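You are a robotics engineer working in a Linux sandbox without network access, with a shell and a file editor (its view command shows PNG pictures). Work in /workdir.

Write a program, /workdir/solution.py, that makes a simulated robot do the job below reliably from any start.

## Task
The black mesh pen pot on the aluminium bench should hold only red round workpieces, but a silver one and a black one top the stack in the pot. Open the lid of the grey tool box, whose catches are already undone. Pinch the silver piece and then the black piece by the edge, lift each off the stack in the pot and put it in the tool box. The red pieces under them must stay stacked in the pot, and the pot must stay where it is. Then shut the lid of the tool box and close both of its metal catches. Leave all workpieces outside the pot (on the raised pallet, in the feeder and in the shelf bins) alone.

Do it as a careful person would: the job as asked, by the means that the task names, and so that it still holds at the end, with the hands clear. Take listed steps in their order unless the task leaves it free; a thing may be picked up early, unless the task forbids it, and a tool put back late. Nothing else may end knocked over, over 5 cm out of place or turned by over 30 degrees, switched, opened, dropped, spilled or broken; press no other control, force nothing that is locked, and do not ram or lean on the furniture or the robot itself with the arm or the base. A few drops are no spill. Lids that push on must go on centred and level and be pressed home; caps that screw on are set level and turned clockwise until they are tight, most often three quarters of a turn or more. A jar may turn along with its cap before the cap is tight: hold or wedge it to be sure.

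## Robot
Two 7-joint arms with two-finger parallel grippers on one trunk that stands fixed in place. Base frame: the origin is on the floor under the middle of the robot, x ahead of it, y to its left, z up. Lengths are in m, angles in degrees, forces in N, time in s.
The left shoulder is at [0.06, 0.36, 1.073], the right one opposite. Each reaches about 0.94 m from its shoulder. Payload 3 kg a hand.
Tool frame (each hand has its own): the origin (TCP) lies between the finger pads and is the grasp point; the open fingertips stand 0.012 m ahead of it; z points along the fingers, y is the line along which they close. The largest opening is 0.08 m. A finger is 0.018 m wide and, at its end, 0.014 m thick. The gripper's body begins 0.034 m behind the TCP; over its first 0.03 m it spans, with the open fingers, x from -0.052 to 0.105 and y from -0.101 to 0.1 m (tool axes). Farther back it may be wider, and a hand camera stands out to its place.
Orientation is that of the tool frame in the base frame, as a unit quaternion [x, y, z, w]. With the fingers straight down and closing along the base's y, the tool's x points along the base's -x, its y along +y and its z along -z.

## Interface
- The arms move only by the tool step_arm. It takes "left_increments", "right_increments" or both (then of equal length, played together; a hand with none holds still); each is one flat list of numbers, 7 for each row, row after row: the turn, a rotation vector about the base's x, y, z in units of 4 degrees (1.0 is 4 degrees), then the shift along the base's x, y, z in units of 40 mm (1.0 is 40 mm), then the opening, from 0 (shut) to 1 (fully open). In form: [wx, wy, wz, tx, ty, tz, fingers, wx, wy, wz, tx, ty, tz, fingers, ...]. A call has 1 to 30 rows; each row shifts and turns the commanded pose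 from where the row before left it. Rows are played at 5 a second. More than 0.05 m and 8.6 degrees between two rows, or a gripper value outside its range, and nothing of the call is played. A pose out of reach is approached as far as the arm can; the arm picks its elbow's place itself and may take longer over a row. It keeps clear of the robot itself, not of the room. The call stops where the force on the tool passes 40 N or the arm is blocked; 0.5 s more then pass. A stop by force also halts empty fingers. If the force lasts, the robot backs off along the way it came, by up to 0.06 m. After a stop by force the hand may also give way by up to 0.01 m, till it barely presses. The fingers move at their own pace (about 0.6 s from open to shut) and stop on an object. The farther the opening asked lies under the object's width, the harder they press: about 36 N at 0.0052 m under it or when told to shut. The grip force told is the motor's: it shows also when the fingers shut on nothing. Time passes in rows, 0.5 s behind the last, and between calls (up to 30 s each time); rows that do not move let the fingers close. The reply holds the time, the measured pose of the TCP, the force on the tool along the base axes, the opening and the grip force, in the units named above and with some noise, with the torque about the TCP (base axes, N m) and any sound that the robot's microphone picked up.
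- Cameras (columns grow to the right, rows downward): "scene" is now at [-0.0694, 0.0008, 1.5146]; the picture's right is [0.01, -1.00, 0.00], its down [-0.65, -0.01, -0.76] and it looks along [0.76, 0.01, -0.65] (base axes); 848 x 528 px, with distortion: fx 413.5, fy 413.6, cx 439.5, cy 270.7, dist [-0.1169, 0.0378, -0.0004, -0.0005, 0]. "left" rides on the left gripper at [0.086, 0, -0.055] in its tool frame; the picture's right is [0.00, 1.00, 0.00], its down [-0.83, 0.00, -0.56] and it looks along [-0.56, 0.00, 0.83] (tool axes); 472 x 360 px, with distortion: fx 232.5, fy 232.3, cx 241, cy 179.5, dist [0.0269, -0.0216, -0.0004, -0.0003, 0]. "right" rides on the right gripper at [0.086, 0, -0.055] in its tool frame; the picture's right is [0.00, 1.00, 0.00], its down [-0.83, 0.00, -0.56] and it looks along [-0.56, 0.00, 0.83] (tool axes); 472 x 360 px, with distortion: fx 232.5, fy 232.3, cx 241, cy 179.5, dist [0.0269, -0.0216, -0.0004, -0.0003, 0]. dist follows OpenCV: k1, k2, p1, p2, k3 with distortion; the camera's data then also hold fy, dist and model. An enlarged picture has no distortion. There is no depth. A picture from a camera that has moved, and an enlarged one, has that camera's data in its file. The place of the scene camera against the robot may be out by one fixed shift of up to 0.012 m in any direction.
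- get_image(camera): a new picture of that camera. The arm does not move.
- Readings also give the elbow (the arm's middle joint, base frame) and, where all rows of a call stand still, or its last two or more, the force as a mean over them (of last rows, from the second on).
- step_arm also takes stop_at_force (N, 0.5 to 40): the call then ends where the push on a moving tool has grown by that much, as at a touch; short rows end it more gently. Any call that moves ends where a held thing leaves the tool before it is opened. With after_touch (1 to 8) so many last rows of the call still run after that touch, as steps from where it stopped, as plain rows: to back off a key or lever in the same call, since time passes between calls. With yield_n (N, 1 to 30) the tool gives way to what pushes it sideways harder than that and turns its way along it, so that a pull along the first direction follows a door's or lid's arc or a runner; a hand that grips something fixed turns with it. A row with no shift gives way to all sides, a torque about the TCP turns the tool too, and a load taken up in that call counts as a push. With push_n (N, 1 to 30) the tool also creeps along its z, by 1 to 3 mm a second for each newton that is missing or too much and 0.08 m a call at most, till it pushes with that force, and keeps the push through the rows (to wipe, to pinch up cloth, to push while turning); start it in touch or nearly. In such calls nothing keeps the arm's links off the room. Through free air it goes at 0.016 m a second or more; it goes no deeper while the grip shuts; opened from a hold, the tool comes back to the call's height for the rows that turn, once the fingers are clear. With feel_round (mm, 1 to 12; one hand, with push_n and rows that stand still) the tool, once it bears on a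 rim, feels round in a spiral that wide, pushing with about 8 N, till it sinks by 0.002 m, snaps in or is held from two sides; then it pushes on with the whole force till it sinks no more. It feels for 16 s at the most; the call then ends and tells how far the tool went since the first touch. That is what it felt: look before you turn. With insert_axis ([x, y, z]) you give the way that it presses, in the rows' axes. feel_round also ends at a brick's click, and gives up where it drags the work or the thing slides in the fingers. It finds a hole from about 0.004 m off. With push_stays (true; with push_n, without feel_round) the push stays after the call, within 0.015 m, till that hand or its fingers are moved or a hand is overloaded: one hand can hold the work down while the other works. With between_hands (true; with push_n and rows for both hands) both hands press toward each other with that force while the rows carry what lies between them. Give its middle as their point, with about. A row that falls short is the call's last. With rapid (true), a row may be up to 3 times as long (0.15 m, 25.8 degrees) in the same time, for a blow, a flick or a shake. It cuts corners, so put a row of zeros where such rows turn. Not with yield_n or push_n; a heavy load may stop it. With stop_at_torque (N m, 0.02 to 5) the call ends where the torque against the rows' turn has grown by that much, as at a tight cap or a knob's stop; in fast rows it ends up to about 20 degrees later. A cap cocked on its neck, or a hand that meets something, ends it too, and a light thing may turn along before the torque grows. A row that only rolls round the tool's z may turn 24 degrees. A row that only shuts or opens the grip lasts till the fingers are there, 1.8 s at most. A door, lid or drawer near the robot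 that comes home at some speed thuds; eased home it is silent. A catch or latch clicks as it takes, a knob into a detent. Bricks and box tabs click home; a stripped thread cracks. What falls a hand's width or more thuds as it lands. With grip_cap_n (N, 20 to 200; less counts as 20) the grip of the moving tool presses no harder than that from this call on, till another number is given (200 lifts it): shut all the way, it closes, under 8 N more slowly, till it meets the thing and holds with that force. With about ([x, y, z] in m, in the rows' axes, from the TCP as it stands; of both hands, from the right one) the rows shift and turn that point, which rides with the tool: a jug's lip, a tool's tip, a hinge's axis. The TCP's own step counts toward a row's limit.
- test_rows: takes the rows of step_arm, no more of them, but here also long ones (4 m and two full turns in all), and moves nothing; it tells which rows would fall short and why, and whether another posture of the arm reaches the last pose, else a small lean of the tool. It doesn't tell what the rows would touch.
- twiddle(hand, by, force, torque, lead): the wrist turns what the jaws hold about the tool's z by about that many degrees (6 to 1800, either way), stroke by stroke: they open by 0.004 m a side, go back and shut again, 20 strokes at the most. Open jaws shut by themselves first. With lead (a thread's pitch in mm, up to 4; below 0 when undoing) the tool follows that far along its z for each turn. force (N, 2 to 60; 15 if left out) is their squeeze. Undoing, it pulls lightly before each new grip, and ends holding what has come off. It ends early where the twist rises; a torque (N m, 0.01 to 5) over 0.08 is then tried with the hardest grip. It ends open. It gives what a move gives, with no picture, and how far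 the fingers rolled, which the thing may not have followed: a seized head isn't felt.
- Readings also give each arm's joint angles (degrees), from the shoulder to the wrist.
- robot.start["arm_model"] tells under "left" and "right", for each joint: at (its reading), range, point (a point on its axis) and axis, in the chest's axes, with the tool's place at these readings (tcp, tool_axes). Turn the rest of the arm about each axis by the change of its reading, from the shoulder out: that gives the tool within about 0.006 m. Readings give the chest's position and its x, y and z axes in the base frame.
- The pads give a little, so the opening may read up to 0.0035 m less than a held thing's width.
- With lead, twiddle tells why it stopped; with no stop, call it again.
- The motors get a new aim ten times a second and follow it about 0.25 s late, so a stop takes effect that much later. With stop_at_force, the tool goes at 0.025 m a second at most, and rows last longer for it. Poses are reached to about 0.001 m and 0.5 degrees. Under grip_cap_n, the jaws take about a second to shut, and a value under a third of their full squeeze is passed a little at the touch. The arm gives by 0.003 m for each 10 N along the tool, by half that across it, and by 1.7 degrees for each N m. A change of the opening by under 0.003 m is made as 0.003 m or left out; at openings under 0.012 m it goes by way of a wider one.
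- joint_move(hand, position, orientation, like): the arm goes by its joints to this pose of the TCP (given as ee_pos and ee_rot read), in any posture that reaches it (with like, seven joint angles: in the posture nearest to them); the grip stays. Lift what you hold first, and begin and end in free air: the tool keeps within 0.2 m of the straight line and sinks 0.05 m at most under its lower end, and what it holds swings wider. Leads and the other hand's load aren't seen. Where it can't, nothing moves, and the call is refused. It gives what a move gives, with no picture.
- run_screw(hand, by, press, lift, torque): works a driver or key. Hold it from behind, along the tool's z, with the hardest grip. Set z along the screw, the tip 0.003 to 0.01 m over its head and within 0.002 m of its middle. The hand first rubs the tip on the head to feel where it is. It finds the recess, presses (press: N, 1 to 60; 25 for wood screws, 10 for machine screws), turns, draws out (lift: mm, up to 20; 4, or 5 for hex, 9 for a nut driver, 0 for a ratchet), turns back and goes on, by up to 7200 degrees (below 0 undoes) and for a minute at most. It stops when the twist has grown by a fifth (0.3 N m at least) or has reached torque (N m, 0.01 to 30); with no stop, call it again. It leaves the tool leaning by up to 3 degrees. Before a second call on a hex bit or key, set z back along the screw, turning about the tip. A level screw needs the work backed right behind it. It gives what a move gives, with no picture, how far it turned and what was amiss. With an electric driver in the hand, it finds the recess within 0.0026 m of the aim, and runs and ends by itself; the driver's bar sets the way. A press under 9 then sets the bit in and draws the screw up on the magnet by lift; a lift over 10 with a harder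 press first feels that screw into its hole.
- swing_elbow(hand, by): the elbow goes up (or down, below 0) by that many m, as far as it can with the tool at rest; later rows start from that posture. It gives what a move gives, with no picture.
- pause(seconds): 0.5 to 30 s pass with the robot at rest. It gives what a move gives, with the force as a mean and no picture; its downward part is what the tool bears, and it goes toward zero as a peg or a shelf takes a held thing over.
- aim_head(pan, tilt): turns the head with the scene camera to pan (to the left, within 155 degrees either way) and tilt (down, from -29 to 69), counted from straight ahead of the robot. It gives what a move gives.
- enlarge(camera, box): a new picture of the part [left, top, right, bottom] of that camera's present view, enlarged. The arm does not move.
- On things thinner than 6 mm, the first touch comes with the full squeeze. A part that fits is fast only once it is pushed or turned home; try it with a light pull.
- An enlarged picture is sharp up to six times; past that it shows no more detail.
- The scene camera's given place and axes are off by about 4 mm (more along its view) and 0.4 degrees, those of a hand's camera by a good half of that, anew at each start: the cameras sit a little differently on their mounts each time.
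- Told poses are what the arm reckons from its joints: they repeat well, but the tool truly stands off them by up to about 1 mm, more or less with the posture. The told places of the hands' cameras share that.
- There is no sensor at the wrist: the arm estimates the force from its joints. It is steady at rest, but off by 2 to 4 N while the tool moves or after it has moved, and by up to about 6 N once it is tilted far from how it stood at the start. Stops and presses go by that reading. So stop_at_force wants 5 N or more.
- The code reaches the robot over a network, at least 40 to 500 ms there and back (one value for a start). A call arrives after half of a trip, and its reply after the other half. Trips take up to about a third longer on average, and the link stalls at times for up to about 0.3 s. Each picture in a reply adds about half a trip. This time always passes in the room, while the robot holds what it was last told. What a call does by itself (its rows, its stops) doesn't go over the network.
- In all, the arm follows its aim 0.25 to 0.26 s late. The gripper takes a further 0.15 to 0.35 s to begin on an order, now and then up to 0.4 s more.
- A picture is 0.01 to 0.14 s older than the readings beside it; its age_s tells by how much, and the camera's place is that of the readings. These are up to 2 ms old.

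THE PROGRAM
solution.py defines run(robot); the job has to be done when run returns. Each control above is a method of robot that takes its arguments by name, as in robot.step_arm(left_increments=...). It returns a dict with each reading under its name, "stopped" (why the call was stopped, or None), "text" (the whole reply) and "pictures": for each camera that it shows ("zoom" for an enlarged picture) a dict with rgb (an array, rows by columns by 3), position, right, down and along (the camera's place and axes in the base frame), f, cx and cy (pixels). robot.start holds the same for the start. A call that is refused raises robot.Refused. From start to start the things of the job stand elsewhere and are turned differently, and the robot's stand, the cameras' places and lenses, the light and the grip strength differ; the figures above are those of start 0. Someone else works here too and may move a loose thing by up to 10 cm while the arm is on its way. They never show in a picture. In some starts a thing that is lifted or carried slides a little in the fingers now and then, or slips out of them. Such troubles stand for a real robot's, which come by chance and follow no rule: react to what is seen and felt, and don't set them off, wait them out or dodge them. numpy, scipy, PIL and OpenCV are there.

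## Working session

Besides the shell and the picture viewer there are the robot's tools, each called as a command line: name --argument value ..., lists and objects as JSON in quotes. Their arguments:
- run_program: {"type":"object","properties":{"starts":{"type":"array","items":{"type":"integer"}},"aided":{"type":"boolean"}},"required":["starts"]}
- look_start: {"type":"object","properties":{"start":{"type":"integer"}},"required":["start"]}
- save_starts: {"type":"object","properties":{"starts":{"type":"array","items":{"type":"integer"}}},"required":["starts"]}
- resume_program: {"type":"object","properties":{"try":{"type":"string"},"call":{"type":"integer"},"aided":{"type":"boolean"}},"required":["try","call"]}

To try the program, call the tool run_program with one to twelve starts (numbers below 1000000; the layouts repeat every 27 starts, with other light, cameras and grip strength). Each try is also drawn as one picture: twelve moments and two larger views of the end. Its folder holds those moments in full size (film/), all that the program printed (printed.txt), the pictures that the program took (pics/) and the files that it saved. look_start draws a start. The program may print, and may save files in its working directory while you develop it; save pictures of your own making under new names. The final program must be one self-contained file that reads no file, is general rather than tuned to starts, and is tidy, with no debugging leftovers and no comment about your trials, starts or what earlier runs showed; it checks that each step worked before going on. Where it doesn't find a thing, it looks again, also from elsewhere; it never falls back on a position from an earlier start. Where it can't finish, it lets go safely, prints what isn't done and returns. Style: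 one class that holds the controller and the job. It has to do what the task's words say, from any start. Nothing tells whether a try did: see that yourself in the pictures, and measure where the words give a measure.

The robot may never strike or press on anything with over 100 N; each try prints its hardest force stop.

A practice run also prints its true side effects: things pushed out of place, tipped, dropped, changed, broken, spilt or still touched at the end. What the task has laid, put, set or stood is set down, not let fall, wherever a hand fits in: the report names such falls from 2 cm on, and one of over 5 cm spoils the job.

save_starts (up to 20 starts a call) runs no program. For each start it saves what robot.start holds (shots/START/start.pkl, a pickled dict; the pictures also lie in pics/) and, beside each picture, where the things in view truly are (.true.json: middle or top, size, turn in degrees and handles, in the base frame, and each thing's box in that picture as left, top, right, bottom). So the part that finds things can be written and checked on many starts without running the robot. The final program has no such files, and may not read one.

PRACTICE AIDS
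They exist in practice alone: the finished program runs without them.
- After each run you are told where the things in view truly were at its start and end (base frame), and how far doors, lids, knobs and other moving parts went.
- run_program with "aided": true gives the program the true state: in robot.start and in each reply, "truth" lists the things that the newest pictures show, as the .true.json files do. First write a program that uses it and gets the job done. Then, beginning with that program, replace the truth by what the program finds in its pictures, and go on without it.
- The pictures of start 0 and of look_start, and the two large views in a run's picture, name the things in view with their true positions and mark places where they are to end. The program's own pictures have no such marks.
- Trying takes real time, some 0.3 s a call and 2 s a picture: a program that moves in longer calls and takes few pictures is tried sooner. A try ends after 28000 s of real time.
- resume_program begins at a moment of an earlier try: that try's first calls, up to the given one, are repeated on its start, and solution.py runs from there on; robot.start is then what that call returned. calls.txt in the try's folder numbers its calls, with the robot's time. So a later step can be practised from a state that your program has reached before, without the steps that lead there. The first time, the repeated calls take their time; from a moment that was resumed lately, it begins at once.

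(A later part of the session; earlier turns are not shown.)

```bash
cd /workdir; ls; wc -l src/*.py; cat src/00_head.py src/10_init.py src/20_scene.py
```

```text
devbase.py
fing.py
job.py
meas.py
mont.py
percdev.py
pics
plandev.py
runs
shots
solution.py
src
start0
summ.py
t1.py
v
  102 src/00_head.py
   26 src/10_init.py
   84 src/20_scene.py
  210 src/30_see.py
  232 src/40_arm.py
   80 src/50_routes.py
  734 total
"""Move the silver and the black workpiece from the pen pot into the tool box.

The program keeps one estimate of the scene (box, lid, pot, bench height and the mounting errors
of the cameras) and updates it by fitting the outlines of the things to every picture.  Each step
is chosen from many ways to do it, by the reach of the arms and their distance from all things.

Box frame: origin on the bench under the box's middle, u from the catches to the hinge, v along
the hinge, z up.  Lengths are in metres and angles in degrees.
"""
import itertools
from types import SimpleNamespace as Record

import cv2
import numpy as np
from scipy.sparse.csgraph import dijkstra
from scipy.spatial.transform import Rotation

HANDS = ('left', 'right')
EX, EY, EZ = np.eye(3)

# The bench, and how high the other things near the job stand on it.
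BENCH_HEIGHT, CLUTTER_HEIGHT = 0.78, 0.10

# Tool box.
HALF_U, HALF_V, RIM, WALL = 0.100, 0.200, 0.123, 0.003
LID_FOOT, LID_TOP, LID_OPEN = 0.124, 0.177, 105.0
HINGE = np.array([0.104, 0.0, 0.124])
TAB = np.array([-0.1055, 0.0, 0.1295])
TAB_WIDTH = 0.070
HANDLE_TOP = 0.209
CATCH_PIVOT = np.array([-0.1026, 0.112, 0.092])
CATCH_OPEN, CATCH_LENGTH, CATCH_HALF, CATCH_FACE, CATCH_LIP = 100.0, 0.047, 0.019, 0.0075, 0.0125

# Pen pot and workpieces; the stack stands on an eraser.
POT_RADIUS, POT_HEIGHT = 0.040, 0.098
PIECE_RADIUS, PIECE_HEIGHT, STACK_FOOT = 0.020, 0.0225, 0.0155
STACK = ('red', 'red', 'red', 'black', 'silver')

# Gripper, in the tool frame.
FULL_WIDTH = 0.080
FINGERTIP = np.array([0.009, 0.014, 0.012])
DOWN = np.diag([-1.0, 1.0, -1.0])
HAND_BALLS = np.array(
    [(0, y, z, r) for y in np.linspace(-0.08, 0.08, 8) for z, r in ((-0.057, 0.023), (-0.085, 0.026))]
    + [(x, y, -0.044, 0.011) for x in (-0.011, 0.011) for y in np.linspace(-0.092, 0.092, 11)]
    + [(0, y, z, 0.018) for y in (-0.088, 0.088) for z in (-0.07, -0.105)]
    + [(-0.038, y, z, 0.016) for y in (-0.007, 0.007) for z in (-0.052, -0.069)]
    + [(0.088, 0, -0.064, 0.023), (0.062, 0, -0.079, 0.013), (0.04, 0, -0.088, 0.013)]
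    + [(x, y * side, -0.128, r) for x, y, r in ((-0.03, 0.03, 0.033), (-0.048, 0.052, 0.027)) for side in (-1, 1)]
    + [(0, 0, -0.125, 0.047), (0, 0, -0.16, 0.047), (0, 0, -0.2, 0.055), (0, 0, -0.245, 0.055)])
HAND_HULL = np.array([(0, -0.06, -0.075, 0.055), (0, 0.06, -0.075, 0.055), (0, 0, -0.01, 0.05),
                      (0.08, 0, -0.07, 0.035), (0, 0, -0.14, 0.07), (0, 0, -0.23, 0.06)])

# Trunk and arms.
MAST_BALLS = np.array([(-0.12, 0, z, 0.09) for z in np.arange(0.8, 1.6, 0.12)])
REST_POINT = np.array([0.33, 0.46, 1.30])
ELBOW_STRETCHED = 36.0

# Places in the estimate: box x, y, yaw; lid angle; catch angles; bench height; pot x, y;
# the stack's offset in the pot; a loose piece; shift and turn of each camera and of one view.
BOX, LID, CATCHES, BENCH = [0, 1, 2], 3, [4, 5], 6
POT, LEAN, PIECE = [7, 8], [9, 10], [11, 12]
CAMERA = {name: list(range(13 + 6 * i, 19 + 6 * i)) for i, name in enumerate(('scene', *HANDS))}
VIEW = list(range(31, 37))


def turn(axis, degrees):
    """Rotation matrices about unit axes; broadcasts over leading dimensions."""
    angle = np.radians(np.asarray(degrees, float))[..., None, None]
    cross = np.cross(np.eye(3), np.asarray(axis, float)[..., None, :])
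    return np.eye(3) + np.sin(angle) * cross + (1 - np.cos(angle)) * (cross @ cross)


def turn_between(start, end):
    """Rotation vectors (radians) that carry one orientation into the other."""
    change = end @ np.swapaxes(start, -1, -2)
    return Rotation.from_matrix(change.reshape(-1, 3, 3)).as_rotvec().reshape(change.shape[:-1])


def length(vectors):
    return np.sqrt((np.asarray(vectors) ** 2).sum(-1))


def unit(vectors):
    return vectors / np.maximum(length(vectors), 1e-9)[..., None]


def apply(matrices, vectors):
    return (matrices @ np.asarray(vectors, float)[..., None])[..., 0]


def place_balls(shape, point, axes):
    """Balls (x, y, z, radius) that are given in the tool frame, at one or many tool poses."""
    centres = shape[:, :3] @ np.swapaxes(axes, -1, -2) + point[..., None, :]
    return np.concatenate([centres, np.broadcast_to(shape[:, 3:], centres.shape[:-1] + (1,))], -1)


def shortfall(value, enough):
    """A cost that grows from 0 to 1 as a value falls from enough to nothing."""
    return np.maximum(1 - value / enough, 0) ** 2


class Job:
    """The controller of both arms, and the job that it does."""

    class Trouble(Exception):
        """A step did not go as planned."""

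    def __init__(self, robot):
        self.robot = robot
        self.reading = robot.start
        self.arms = {hand: self.read_arm(hand) for hand in HANDS}
        self.aim = {hand: self.pose(hand) for hand in HANDS}
        self.opening = dict.fromkeys(HANDS, FULL_WIDTH)
        self.held = dict.fromkeys(HANDS)
        self.state = np.zeros(VIEW[-1] + 1)
        self.spread = np.eye(len(self.state)) * 1e-8
        self.state[BENCH] = BENCH_HEIGHT
        self.state[CATCHES] = CATCH_OPEN
        self.loosen([BENCH], 0.003)
        self.loosen(CAMERA['scene'], [0.007] * 3 + [0.4] * 3)
        for hand in HANDS:
            self.loosen(CAMERA[hand], [0.002, 0.002, 0.003] + [0.25] * 3)
        self.box_found = self.pot_found = False
        self.stacked = len(STACK)
        self.stowed = {}
        self.rest = {hand: self.rest_posture(hand) for hand in HANDS}

    # ------------------------------------------------------------------ the scene's geometry

    def frame(self, part, state=None, angle=None):
        """Orientation and origin of a part in the base frame, at its estimated or a given angle."""
        state = self.state if state is None else state
        if part in ('pot', 'stack', 'piece'):
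            place = state[PIECE] if part == 'piece' else state[POT] + state[LEAN] * (part == 'stack')
            return np.eye(3), np.append(place, state[BENCH])
        axes, origin = turn(EZ, state[BOX[2]]), np.append(state[BOX[:2]], state[BENCH])
        if part == 'lid':
            swing = turn(EY, state[LID] if angle is None else angle)
            return axes @ swing, origin + apply(axes, HINGE - apply(swing, HINGE))
        if part in CATCHES:
            pivot = CATCH_PIVOT * [1, 1 if part == CATCHES[0] else -1, 1]
            return axes @ turn(-EY, state[part] if angle is None else angle), origin + axes @ pivot
        return axes, origin

    def locate(self, part, points, state=None, angle=None):
        """Points given in a part's frame, in the base frame."""
        axes, origin = self.frame(part, state, angle)
        return apply(axes, points) + origin

    @staticmethod
    def solids():
        """The tool box as blocks: {part: [(low corner, high corner), ...]}."""
        def shell(low, high, plate):
            u, v = HALF_U, HALF_V
            return [((-u, -v, plate), (u, v, plate + WALL)),
                    ((-u, -v, low), (WALL - u, v, high)), ((u - WALL, -v, low), (u, v, high)),
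                    ((-u, -v, low), (u, WALL - v, high)), ((-u, v - WALL, low), (u, v, high))]
        knobs = [((-HALF_U - 0.009, v - half, LID_FOOT), (-HALF_U, v + half, LID_FOOT + 0.011))
                 for v, half in ((0, TAB_WIDTH / 2), (CATCH_PIVOT[1], 0.018), (-CATCH_PIVOT[1], 0.018))]
        handle = [((-0.006, -0.082, LID_TOP), (0.006, 0.082, HANDLE_TOP))]
        catch = [((-CATCH_FACE, -CATCH_HALF, 0), (0.002 - CATCH_FACE, CATCH_HALF, CATCH_LENGTH)),
                 ((-CATCH_LIP, -CATCH_HALF, CATCH_LENGTH - 0.002), (0, CATCH_HALF, CATCH_LENGTH))]
        return {'body': shell(0, RIM, 0), 'lid': shell(LID_FOOT, LID_TOP, LID_TOP - WALL) + knobs + handle,
                CATCHES[0]: catch, CATCHES[1]: catch}

    @staticmethod
    def line(part, start, end, bright=(0, 0, 0), spacing=0.012):
        """Marks along a straight edge; `bright` points to its brighter side, where that is known."""
        start, end = np.array(start, float), np.array(end, float)
        count = max(3, int(length(end - start) / spacing))
        points = start + ((np.arange(count) + 1) / (count + 1))[:, None] * (end - start)
        return Record(part=part, points=points, along=np.tile(unit(end - start), (count, 1)),
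                      bright=np.tile(np.array(bright, float), (count, 1)))

    @staticmethod
    def ring(part, radius, height, outward=0.0, upward=0.0):
        """Marks round a level circle, brighter `outward` and `upward` where that is known."""
        spokes = apply(turn(EZ, np.arange(0, 360, 10)), EX)
        return Record(part=part, points=radius * spokes + height * EZ, along=np.cross(EZ, spokes),
                      bright=outward * spokes + upward * EZ)

    def rectangle(self, part, inset, height, outward=0.0, upward=0.0):
        corners = np.array([(-1, -1, 0), (1, -1, 0), (1, 1, 0), (-1, 1, 0)]) * [HALF_U - inset, HALF_V - inset, 0]
        return [self.line(part, a + height * EZ, b + height * EZ, outward * unit(a + b) + upward * EZ)
                for a, b in zip(corners, np.roll(corners, -1, axis=0))]

    def body_marks(self):
        shut = self.state[LID] < 2
        marks = self.rectangle('body', 0, 0, upward=-1)
        marks += self.rectangle('body', 0, RIM + 0.0005, upward=1) if shut else self.rectangle('body', 0.001, RIM)
        for u, v in itertools.product((-HALF_U, HALF_U), (-HALF_V, HALF_V)):
            marks.append(self.line('body', (u, v, 0), (u, v, RIM)))
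        return marks

    def lid_marks(self):
        marks = self.rectangle('lid', 0.0005, LID_TOP - 0.0005)
        if self.state[LID] >= 2:
            marks += self.rectangle('lid', 0.001, LID_FOOT)
        for u, v in itertools.product((-HALF_U, HALF_U), (-HALF_V, HALF_V)):
            marks.append(self.line('lid', (u, v, LID_FOOT), (u, v, LID_TOP)))
        return marks

    def catch_marks(self, catch):
        marks = [self.line(catch, (-CATCH_FACE, v, 0.004), (-CATCH_FACE, v, CATCH_LENGTH), spacing=0.004)
                 for v in (-CATCH_HALF, CATCH_HALF)]
        return marks + [self.line(catch, (u, -CATCH_HALF, z), (u, CATCH_HALF, z), spacing=0.005)
                        for u, z in ((0, CATCH_LENGTH), (-CATCH_FACE, CATCH_LENGTH))]

    def box_marks(self):
        return self.body_marks() + self.lid_marks() + self.catch_marks(CATCHES[0]) + self.catch_marks(CATCHES[1])
```

```bash
cd /workdir; cat src/30_see.py src/40_arm.py
```

```text
    # ------------------------------------------------------------------ pictures

    def read_picture(self, camera, picture):
        rgb = picture['rgb'].astype(np.float32)
        return Record(camera=camera, eye=np.array(picture['position']), rgb=rgb,
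                      axes=np.array([picture[key] for key in ('right', 'down', 'along')]),
                      focal=np.array([picture['f'], picture.get('fy', picture['f'])]),
                      centre=np.array([picture['cx'], picture['cy']]), dist=picture.get('dist', np.zeros(5)),
                      shade=np.log(cv2.GaussianBlur(rgb.mean(2), (0, 0), 0.8) + 25),
                      robot=np.concatenate([self.own_balls(hand, camera) for hand in HANDS]),
                      tool=self.pose(camera) if camera in HANDS else None)

    def project(self, shot, points, state=None):
        """Pixels of points in the base frame, and whether they lie in the picture."""
        state = self.state if state is None else state
        error = state[CAMERA[shot.camera]] + state[VIEW]
        local = (points - shot.eye) @ shot.axes.T - error[:3]
        local = local - np.cross(np.radians(error[3:]), local)
        x, y = np.moveaxis(np.clip(local[..., :2] / np.maximum(local[..., 2:], 0.01), -1.6, 1.6), -1, 0)
        k1, k2, p1, p2, k3 = shot.dist
        r2 = x * x + y * y
        scale = 1 + r2 * (k1 + r2 * (k2 + r2 * k3))
        pixels = np.stack([x * scale + 2 * p1 * x * y + p2 * (r2 + 2 * x * x),
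                           y * scale + 2 * p2 * x * y + p1 * (r2 + 2 * y * y)], -1) * shot.focal + shot.centre
        inside = ((pixels > 3) & (pixels < np.array(shot.shade.shape[::-1]) - 4)).all(-1)
        return pixels, inside & (local[..., 2] > 0.02) & (r2 < 2.4)

    @staticmethod
    def sample(image, pixels):
        pixels = np.asarray(pixels, np.float32)
        values = cv2.remap(image, pixels.reshape(len(pixels), -1, 2), None, cv2.INTER_LINEAR,
                           borderMode=cv2.BORDER_REPLICATE)
        return values.reshape(pixels.shape[:-1] + image.shape[2:])

    def unhidden(self, shot, points):
        """Which points are hidden neither by the robot nor by the box or the stack."""
        rays = unit(shot.eye - points)
        reach = length(shot.eye - points)[:, None]
        starts = points + 0.003 * rays
        balls = shot.robot
        if self.pot_found:
            heights = np.arange(STACK_FOOT, self.stack_top(), 0.004)
            heights = np.clip(heights, 0, self.stack_top() - 0.9 * PIECE_RADIUS)
            balls = np.vstack([balls, np.c_[self.locate('stack', np.outer(heights, EZ)),
                                            np.full(len(heights), 0.97 * PIECE_RADIUS)]])
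        offsets = balls[None, :, :3] - starts[:, None]
        depth = np.clip((offsets * rays[:, None]).sum(-1), 0, reach)
        clear = (length(offsets - depth[..., None] * rays[:, None]) > balls[:, 3]).all(1)
        for part, blocks in self.solids().items() if self.box_found else ():
            axes, origin = self.frame(part)
            hits = (np.array(blocks) - ((starts - origin) @ axes)[:, None, None]) / (rays @ axes + 1e-9)[:, None, None]
            enter, leave = hits.min(2).max(-1), hits.max(2).min(-1)
            clear &= ~((leave > np.maximum(enter, 0)) & (enter < reach)).any(1)
        return clear

    def mark_points(self, shot, marks, state=None):
        """Points, edge directions and bright sides of marks, in the base frame."""
        frames = {part: shot.tool[::-1] if part == 'tool' else self.frame(part, state)
                  for part in {mark.part for mark in marks}}
        return (np.vstack([m.points @ frames[m.part][0].T + frames[m.part][1] for m in marks]),
                np.vstack([m.along @ frames[m.part][0].T for m in marks]),
                np.vstack([m.bright @ frames[m.part][0].T for m in marks]))

    def edge_profiles(self, shot, marks, reach):
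        """Edge strength across each visible mark, `reach` pixels to either side."""
        points, along, bright = self.mark_points(shot, marks)
        pixels, seen = self.project(shot, points)
        if marks[0].part != 'tool':
            seen &= self.unhidden(shot, points)
        index = np.flatnonzero(seen)
        if not len(index):
            return None
        tangent = unit(self.project(shot, points + 0.001 * along)[0] - pixels)[index]
        normal = tangent @ [[0, 1], [-1, 0]]
        side = np.sign(((self.project(shot, points + 0.001 * bright)[0] - pixels)[index] * normal).sum(-1))[:, None]
        steps = np.arange(-np.ceil(reach) - 1, np.ceil(reach) + 1.1, 0.5)
        strip = (pixels[index, None, None] + steps[:, None, None] * normal[:, None, None]
                 + np.arange(-2, 3)[:, None] * tangent[:, None, None])
        profile = self.sample(shot.shade, strip).mean(-1)
        slope = profile[:, 4:] - profile[:, :-4]
        return Record(index=index, pixels=pixels[index], normal=normal, steps=steps[2:-2],
                      strength=np.where(side == 0, np.abs(slope), np.maximum(side * slope, 0)),
                      scale=shot.focal[0] / length(points[index] - shot.eye))

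    def find_edges(self, shot, marks, reach):
        """For each visible mark, the offset (pixels) and the contrast of the edge that suits it best."""
        edges = self.edge_profiles(shot, marks, reach)
        if edges is None:
            return None
        before, here, after = edges.strength[:, :-2], edges.strength[:, 1:-1], edges.strength[:, 2:]
        peaks = np.where((here > before) & (here >= after), here, 0)
        best = np.argmax(np.sqrt(peaks) * np.exp(-(edges.steps[1:-1] / reach) ** 2), axis=1)
        pick = np.arange(len(best)), best
        bend = np.minimum(before[pick] - 2 * here[pick] + after[pick], -1e-6)
        edges.offset = edges.steps[1:-1][best] + np.clip(0.25 * (before[pick] - after[pick]) / bend, -0.25, 0.25)
        edges.contrast = np.clip((peaks[pick] - 0.015) / 0.04, 0, 1)
        return edges

    def agreement(self, shots, marks):
        """How many visible marks have an edge in their place, and how many are visible."""
        matched = total = 0.0
        for shot in shots:
            edges = self.find_edges(shot, marks, 4)
            if edges is not None:
                matched += (edges.contrast * np.exp(-(edges.offset / (1.2 + 0.001 * edges.scale)) ** 2)).sum()
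                total += len(edges.index)
        return matched, total

    def loosen(self, places, spread):
        """Forget what is known of some entries of the estimate, beyond the given spread."""
        self.spread[places, :] = 0
        self.spread[:, places] = 0
        self.spread[places, places] = np.square(spread)

    def refine(self, shot, marks, slack=0.006):
        """Update the estimate from one picture (a robust, iterated Kalman step on the edges)."""
        self.state[VIEW] = 0
        self.loosen(VIEW, [1e-6] * 6 if marks[0].part == 'tool' else [0.0004] * 3 + [0.06] * 3)
        prior, prior_weight = self.state.copy(), np.linalg.inv(self.spread)
        others = [i for name in CAMERA if name != shot.camera for i in CAMERA[name]]
        free = [i for i in range(len(prior)) if i not in others]
        scale = shot.focal[0] / length(self.mark_points(shot, marks)[0] - shot.eye).min()
        weight = prior_weight
        for reach in np.geomspace(np.clip(slack * scale, 3, 25), 2.5, 6):
            edges = self.find_edges(shot, marks, reach)
            if edges is None:
                break
            slopes = np.zeros((len(edges.index), len(prior)))
            for i in free:
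                nudged = self.state + 1e-4 * np.eye(len(prior))[i]
                pixels = self.project(shot, self.mark_points(shot, marks, nudged)[0][edges.index], nudged)[0]
                slopes[:, i] = ((pixels - edges.pixels) * edges.normal).sum(-1) / 1e-4
            noise = 1.0 + (0.0002 if marks[0].part == 'tool' else 0.0015) * edges.scale
            step = np.zeros(len(prior))
            for tolerance in np.array([1.0, 0.5, 0.3, 0.3]) * reach:
                trust = edges.contrast / (1 + ((edges.offset - slopes @ step) / tolerance) ** 2) ** 2 / noise ** 2
                weight = prior_weight + slopes.T @ (trust[:, None] * slopes)
                step = np.linalg.solve(weight, slopes.T @ (trust * edges.offset) + prior_weight @ (prior - self.state))
            self.state += step
        self.spread = np.linalg.inv(weight)
        self.state[VIEW] = 0

    def scan(self, shot, marks, shifts, blur):
        """How well the marks meet edges in a picture when they are moved by each of the shifts."""
        points, along, bright = self.mark_points(shot, marks)
        points = points + shifts[:, None]
        pixels, inside = self.project(shot, points)
        normal = unit(self.project(shot, points + 0.001 * along)[0] - pixels) @ [[0, 1], [-1, 0]]
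        side = np.sign(((self.project(shot, points + 0.001 * bright)[0] - pixels) * normal).sum(-1))
        shade = cv2.GaussianBlur(shot.shade, (0, 0), blur)
        slopes = np.dstack([cv2.Sobel(shade, -1, *order, scale=blur / 4) for order in ((1, 0), (0, 1))])
        across = (self.sample(slopes, pixels) * normal).sum(-1)
        return (np.tanh(4 * np.where(side == 0, np.abs(across), side * across)) * inside).mean(1)

    def top_view(self, shot, image, grid, height):
        """A picture drawn onto a level plane, and where the camera sees that plane."""
        points = np.dstack([grid, np.full(grid.shape[:2], self.state[BENCH] + height)])
        pixels, inside = self.project(shot, points)
        return self.sample(image, pixels), inside

    def search_box(self, shots, centre, reach, yaws):
        """Likely poses of the box, from the votes of its level edges over a grid of places."""
        cell, border = 0.005, 66
        count = int(reach / cell)
        ticks = np.arange(-count - border, count + border + 1) * cell
        grid = np.dstack(np.meshgrid(centre[0] + ticks, centre[1] + ticks))
        places = grid[border:-border, border:-border]

        def gather(image, points):
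            cells = np.rint(points[:, :2] / cell).astype(int) + border
            return sum(image[j:j + 2 * count + 1, i:i + 2 * count + 1] for i, j in cells)

        level = self.state.copy()
        level[BOX], level[BENCH] = 0, 0
        shut = self.state[LID] < 2
        marks = self.body_marks() + self.lid_marks()
        if shut:
            marks += [self.line('lid', (0.007 * side, -0.07, HANDLE_TOP - 0.006), (0.007 * side, 0.07, HANDLE_TOP - 0.006),
                                side * EX, spacing=0.006) for side in (-1, 1)]
        marks = [self.mark_points(None, [mark], level) for mark in marks]
        marks = [mark for mark in marks if abs(mark[1][0, 2]) < 0.05]
        plain_height = LID_TOP if shut else RIM
        plain = np.array([(u, v, 0) for u in (-0.075, -0.05, 0.05, 0.075) for v in np.linspace(-0.17, 0.17, 9)])
        votes = np.zeros((len(yaws),) + places.shape[:2], np.float32)
        for shot in shots:
            slopes = {}
            for height in {round(points[0, 2], 3) for points, _, _ in marks} | {plain_height}:
                view, inside = self.top_view(shot, shot.shade, grid, height)
                slopes[height] = [cv2.Sobel(view, -1, *order, scale=0.25) * inside for order in ((1, 0), (0, 1))]
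            rough = cv2.blur(np.minimum(np.hypot(*slopes[plain_height]) / np.float32(0.1), 1), (3, 3))
            for vote, axes in zip(votes, turn(EZ, yaws)):
                vote -= (2.0 if shut else 0.5) * gather(rough, plain @ axes.T)
                for points, along, bright in marks:
                    tangent, normal = np.float32(axes @ along[0]), np.float32(axes @ np.cross(along[0], EZ))
                    slope_x, slope_y = slopes[round(points[0, 2], 3)]
                    across = normal[0] * slope_x + normal[1] * slope_y
                    side = float(np.sign((axes @ bright[0]) @ normal - bright[0, 2]))
                    edge = side * across / 2 if side else np.abs(across)
                    edge = np.clip(10 * (edge - np.abs(tangent[0] * slope_x + tangent[1] * slope_y)), 0, 1)
                    total = gather(cv2.dilate(edge, np.ones((3, 3))), points[::2] @ axes.T)
                    if bright[0, 2]:
                        total *= (shot.eye[:2] - places - (axes @ points[0])[:2]) @ normal[:2] > 0
                    vote += total
        poses = []
        for _ in range(3):
            k, j, i = np.unravel_index(np.argmax(votes), votes.shape)
            poses.append(np.append(places[j, i], yaws[k]))
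            votes[np.abs((yaws - yaws[k] + 90) % 180 - 90) < 10, max(j - 5, 0):j + 6, max(i - 5, 0):i + 6] = -1e9
        return poses

    # ------------------------------------------------------------------ the arms' geometry

    def read_arm(self, hand):
        model = self.reading['arm_model'][hand]
        chest, origin = np.array(self.reading['chest axes']), np.array(self.reading['chest position'])
        low, high = np.array(model['range'], float).T
        low[3] = max(low[3], ELBOW_STRETCHED)
        return Record(at=np.array(model['at']), low=low, high=high, side=1 if hand == 'left' else -1,
                      points=np.array(model['point']) @ chest + origin, axes=unit(np.array(model['axis']) @ chest),
                      tcp=np.array(model['tcp']) @ chest + origin,
                      tool=Rotation.from_matrix((np.array(model['tool_axes']) @ chest).T).as_matrix())

    def pose(self, hand):
        return np.array(self.reading[hand + '_ee_pos']), Rotation.from_quat(self.reading[hand + '_ee_rot']).as_matrix()

    def joints(self, hand):
        return np.array(self.reading[hand + '_joint angles'], float)

    def chain(self, hand, joints):
        """TCP, tool axes, and the point and axis of each joint; broadcasts over postures."""
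        arm = self.arms[hand]
        rotation, shift = np.broadcast_to(np.eye(3), joints.shape[:-1] + (3, 3)), 0
        points, axes = [], []
        for j in range(7):
            points.append(rotation @ arm.points[j] + shift)
            axes.append(rotation @ arm.axes[j])
            rotation = rotation @ turn(arm.axes[j], joints[..., j] - arm.at[j])
            shift = points[-1] - rotation @ arm.points[j]
        return rotation @ arm.tcp + shift, rotation @ arm.tool, np.stack(points, -2), np.stack(axes, -2)

    def reach(self, hand, joints, point, axes, steps, relax=False):
        """Postures that reach tool poses with the least joint motion, and by how much they miss.

        With `relax`, spare freedom is used to get away from the ends of the joints."""
        arm = self.arms[hand]
        for step in range(steps + 1):
            tcp, tool, points, joint_axes = self.chain(hand, joints)
            error = np.concatenate([point - tcp, 0.3 * turn_between(tool, axes)], -1)
            if step == steps:
                return joints, length(error)
            rates = np.concatenate([np.cross(joint_axes, tcp[..., None, :] - points), 0.3 * joint_axes], -1)
            jacobian = np.swapaxes(rates, -1, -2)
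            drift = np.zeros_like(joints)
            if relax and step < steps - 4:
                drift = 0.008 * (np.maximum(arm.low + 35 - joints, 0) - np.maximum(joints - arm.high + 35, 0))
            wanted = (error - apply(jacobian, drift))[..., None]
            change = np.degrees(drift + (rates @ np.linalg.solve(jacobian @ rates + 2e-4 * np.eye(6), wanted))[..., 0])
            change *= 20 / np.maximum(np.abs(change).max(-1, keepdims=True), 20)
            joints = np.clip(joints + change, arm.low, arm.high)

    def postures(self, hand, points, axes):
        """Several elbow-up postures for each tool pose, in a new first dimension."""
        arm = self.arms[hand]
        wrist = points - 0.2 * axes[..., 2] - arm.points[1]
        bearing = np.degrees(np.arctan2(wrist[..., 1], wrist[..., 0])) * np.sign(arm.axes[0, 2])
        seeds = np.array([(0, 0, 0, 110, 0, 70, 0), (45, 25, -45, 110, 0, 70, 0), (-45, 25, 45, 110, 0, 70, 0),
                          (70, -25, -70, 110, 0, 70, 0), (-70, -25, 70, 110, 0, 70, 0)], float)
        joints = seeds[:, None] + bearing[:, None] * np.eye(7)[0]
        _, tool, _, joint_axes = self.chain(hand, joints)
        upright = Rotation.from_rotvec(np.cross(tool[..., 2], axes[..., 2]).reshape(-1, 3)).as_matrix()
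        tool = upright.reshape(tool.shape) @ tool
        roll = np.arctan2((tool[..., 1] * axes[..., 0]).sum(-1), (tool[..., 0] * axes[..., 0]).sum(-1))
        roll = np.degrees(roll) * np.sign(arm.axes[6] @ arm.tool[:, 2])
        middle = (arm.low[6] + arm.high[6]) / 2
        joints[..., 6] = (roll - middle + 180) % 360 - 180 + middle
        return self.reach(hand, np.clip(joints, arm.low, arm.high), points, axes, 22, relax=True)

    def rest_posture(self, hand):
        """Out of the way at its own side, with the hand's camera on the bench in front."""
        side = self.arms[hand].side
        axes = turn(EZ, -55 * side) @ turn(EY, -8) @ DOWN
        return self.postures(hand, (REST_POINT * [1, side, 1])[None], axes[None])[0][0, 0]

    @staticmethod
    def finger_balls(point, axes, opening):
        shape = np.array([(0, side * (opening / 2 + y), z, 0.0105) for side in (-1, 1)
                          for y, z in ((0.006, 0.003), (0.012, -0.012), (0.017, -0.027))])
        return place_balls(shape, point, axes)

    def arm_balls(self, hand, points, axes):
        """The links from the base to the wrist as balls (x, y, z, radius)."""
        shoulder, upper, elbow, wrist = (points[..., j, :] for j in (1, 2, 3, 4))
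        forearm = axes[..., 4, :] * np.sign((axes[..., 4, :] * (wrist - elbow)).sum(-1))[..., None]
        plate = -self.arms[hand].side * axes[..., 5, :]
        balls = [(shoulder - 0.25 * EZ, 0.09), (shoulder - 0.13 * EZ, 0.075), ((shoulder + upper) / 2, 0.07), (upper, 0.065)]
        balls += [(joint + side * 0.055 * axes[..., j, :], 0.07) for joint, j in ((shoulder, 1), (elbow, 3)) for side in (-1, 1)]
        balls += [(wrist - back * forearm + out * plate, radius) for back, out, radius in
                  ((0.36, 0, 0.066), (0.29, 0, 0.066), (0.22, 0.015, 0.066), (0.16, 0.065, 0.042), (0.11, 0.08, 0.038),
                   (0.06, 0.085, 0.04), (0, 0.075, 0.06), (0, 0.03, 0.058), (0, -0.005, 0.056))]
        return np.stack([np.concatenate([centre, np.full(centre.shape[:-1] + (1,), radius)], -1)
                         for centre, radius in balls], -2)

    def own_balls(self, hand, camera=None):
        """An arm as it stands; for its own camera, only the fingers and what they hold."""
        point, axes = self.pose(hand)
        balls = [self.finger_balls(point, axes, self.reading[hand + '_width'])]
        if self.held[hand] is not None:
            balls.append(np.append(point + axes @ self.held[hand], 0.023)[None])
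        if camera != hand:
            balls += [place_balls(HAND_BALLS, point, axes), self.arm_balls(hand, *self.chain(hand, self.joints(hand))[2:])]
        return np.vstack(balls)

    def stack_top(self):
        return STACK_FOOT + self.stacked * PIECE_HEIGHT

    def gap(self, balls, lid=None, ignore=()):
        """Least distance from a set of balls to the things of the job and the bench."""
        centres = balls[..., :3]
        nearest = np.full(centres.shape[:-1], 1.0) if 'bench' in ignore else centres[..., 2] - self.state[BENCH]
        for part, blocks in self.solids().items() if self.box_found and 'box' not in ignore else ():
            axes, origin = self.frame(part, angle=lid if part == 'lid' else None)
            local = (centres - origin[..., None, :]) @ axes
            for low, high in blocks:
                x, y, z = (np.maximum(np.maximum(low[k] - local[..., k], local[..., k] - high[k]), 0) for k in range(3))
                nearest = np.minimum(nearest, np.sqrt(x * x + y * y + z * z))
        columns = [(self.locate('body', place), PIECE_RADIUS + 0.008, 2 * PIECE_HEIGHT) for place in self.stowed.values()]
        if self.pot_found and 'pot' not in ignore:
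            columns += [(self.frame('pot')[1], POT_RADIUS, POT_HEIGHT), (self.frame('stack')[1], PIECE_RADIUS, self.stack_top())]
        for foot, radius, height in columns:
            nearest = np.minimum(nearest, np.hypot(np.maximum(length(centres[..., :2] - foot[:2]) - radius, 0),
                                                   np.maximum(centres[..., 2] - self.state[BENCH] - height, 0)))
        return (nearest - balls[..., 3]).min(-1)

    def robot_gap(self, hand, balls, other_joints=None):
        """Least distance from a set of balls to the other arm and the head's mast."""
        other = HANDS[hand == 'left']
        tcp, tool, points, axes = self.chain(other, self.rest[other] if other_joints is None else other_joints)
        others = np.vstack([self.arm_balls(other, points, axes), place_balls(HAND_HULL, tcp, tool), MAST_BALLS])
        nearest = 1.0
        for ball in others:
            nearest = np.minimum(nearest, length(balls[..., :3] - ball[:3]) - ball[3])
        return (nearest - balls[..., 3]).min(-1)

    def lowness(self, balls):
        """How far a set of balls dips towards whatever else stands on the bench round the box."""
        axes, origin = self.frame('body')
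        local = (balls[..., :3] - origin) @ axes
        away = length(np.maximum(np.abs(local[..., :2]) - [HALF_U, HALF_V], 0)) + balls[..., 3]
        return np.maximum(np.minimum(away - 0.04, CLUTTER_HEIGHT) - local[..., 2] + balls[..., 3], 0).max(-1)

    # ------------------------------------------------------------------ planning

    def choose(self, route, choices, hands=HANDS):
        """Rank the ways `route(*choice)` of doing a step, each with an arm and its posture."""
        ways = [route(*choice) for choice in choices]
        first = ways[0]
        points, axes = np.array([way.points for way in ways]), np.array([way.axes for way in ways])
        hand_balls = place_balls(HAND_BALLS, points, axes)
        gaps = np.minimum(self.gap(hand_balls, first.lid),
                          self.gap(self.finger_balls(points, axes, first.opening), first.lid, first.touches)).min(1)
        costs = np.array([way.cost for way in ways]) + 4 * shortfall(gaps, 0.022)
        costs += 25 * self.lowness(hand_balls).max(1)
        free = np.flatnonzero(gaps > 0.003)
        if not len(free):
            return []
        points, axes, plans = points[free], axes[free], []
        for hand in hands:
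            arm = self.arms[hand]
            middle = len(first.points) // 2
            joints, miss = self.postures(hand, points[:, middle], axes[:, middle])
            seed, way = np.nonzero(miss < 0.002)
            if not len(way):
                continue
            path = np.repeat(joints[seed, way][:, None], len(first.points), 1)
            miss = np.zeros(path.shape[:2])
            for k in [*range(middle - 1, -1, -1), *range(middle + 1, len(first.points))]:
                path[:, k], miss[:, k] = self.reach(hand, path[:, k + np.sign(middle - k)], points[way, k], axes[way, k], 3)
            margin = np.minimum(path - arm.low, arm.high - path).min((1, 2))
            good = (miss.max(1) < 0.001) & (margin > 3)
            path, margin, way = path[good], margin[good], way[good]
            if not len(way):
                continue
            tcp, tool, joint_points, joint_axes = self.chain(hand, path)
            links = self.arm_balls(hand, joint_points, joint_axes)[..., 2:, :]
            link_gaps = self.gap(links, first.lid).min(1)
            own_gaps = self.robot_gap(hand, np.concatenate([links, place_balls(HAND_HULL, tcp, tool)], -2)[:, ::2]).min(1)
            total = (costs[free[way]] + 3 * shortfall(margin, 22) + 4 * shortfall(link_gaps, 0.06)
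                     + 4 * shortfall(own_gaps, 0.08) + 25 * self.lowness(links[..., 2:, :]).max(1)
                     + 0.002 * np.abs(path[:, 0] - self.joints(hand)).sum(1)
                     + 0.002 * np.abs(np.diff(path, axis=1)).sum((1, 2)))
            plans += [Record(hand=hand, choice=choices[free[way[i]]], path=path[i], cost=total[i])
                      for i in np.flatnonzero((link_gaps > 0.012) & (own_gaps > 0.02))]
        return sorted(plans, key=lambda plan: plan.cost)

    def posture_gap(self, hand, joints):
        """Least distance of the whole arm from everything, in each of the postures."""
        tcp, tool, points, axes = self.chain(hand, joints)
        links = self.arm_balls(hand, points, axes)[..., 2:, :]
        balls = [links, place_balls(HAND_BALLS, tcp, tool), self.finger_balls(tcp, tool, self.opening[hand])]
        if self.held[hand] is not None:
            balls.append(place_balls(np.append(self.held[hand], 0.024)[None], tcp, tool))
        hull = np.concatenate([links, place_balls(HAND_HULL, tcp, tool)], -2)
        return np.minimum(self.gap(np.concatenate(balls, -2)),
                          self.robot_gap(hand, hull, self.joints(HANDS[hand == 'left'])))

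    def find_path(self, hand, goal):
        """Postures that lead from where the arm is to a goal posture, through free air."""
        start = self.joints(hand)
        ends = np.array([start, goal])
        end_gaps = self.posture_gap(hand, ends)
        nodes = [start, goal, self.rest[hand]]
        seeds = np.array([start, (start + goal) / 2, goal])
        tcp, tool = self.chain(hand, seeds)[:2]
        inward = unit((self.arms[hand].points[1] - tcp) * [1, 1, 0])
        for up, back in ((0.05, 0), (0.12, 0), (0.2, 0.03), (0.3, 0.08), (0.06, 0.1), (0.15, 0.15), (0.4, 0.2)):
            target = tcp + back * inward
            target[:, 2] = np.minimum(target[:, 2] + up, np.maximum(target[:, 2], REST_POINT[2]))
            nodes += list(self.reach(hand, seeds, target, tool, 8)[0])
        nodes = np.array(nodes)
        nodes = nodes[(np.arange(len(nodes)) < 2) | (self.posture_gap(hand, nodes) > 0.01)]
        places = self.chain(hand, nodes)[0]
        costs = 0.15 + length(places[:, None] - places) + 0.003 * length(nodes[:, None] - nodes)
        checked = set()
        while True:
            totals, before = dijkstra(costs, indices=0, return_predecessors=True)
            if totals[1] > 500:
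                raise self.Trouble('no free path for the arm')
            path = [1]
            while path[0] != 0:
                path.insert(0, before[path[0]])
            legs = set(zip(path, path[1:])) - checked
            if not legs:
                return nodes[path]
            for a, b in legs:
                between = np.linspace(nodes[a], nodes[b], 8 + int(np.abs(nodes[a] - nodes[b]).max() / 2))
                from_ends = length(self.chain(hand, between)[0][:, None] - places[:2])
                wanted = np.minimum((end_gaps - 0.002 + 0.25 * from_ends).min(1), 0.05)
                gaps = self.posture_gap(hand, between)
                lack = (wanted - gaps).max()
                costs[a, b] += 1000 if gaps.min() < min(0.008, end_gaps.min() - 0.002) else 100 * max(lack, 0)
                checked.add((a, b))
```

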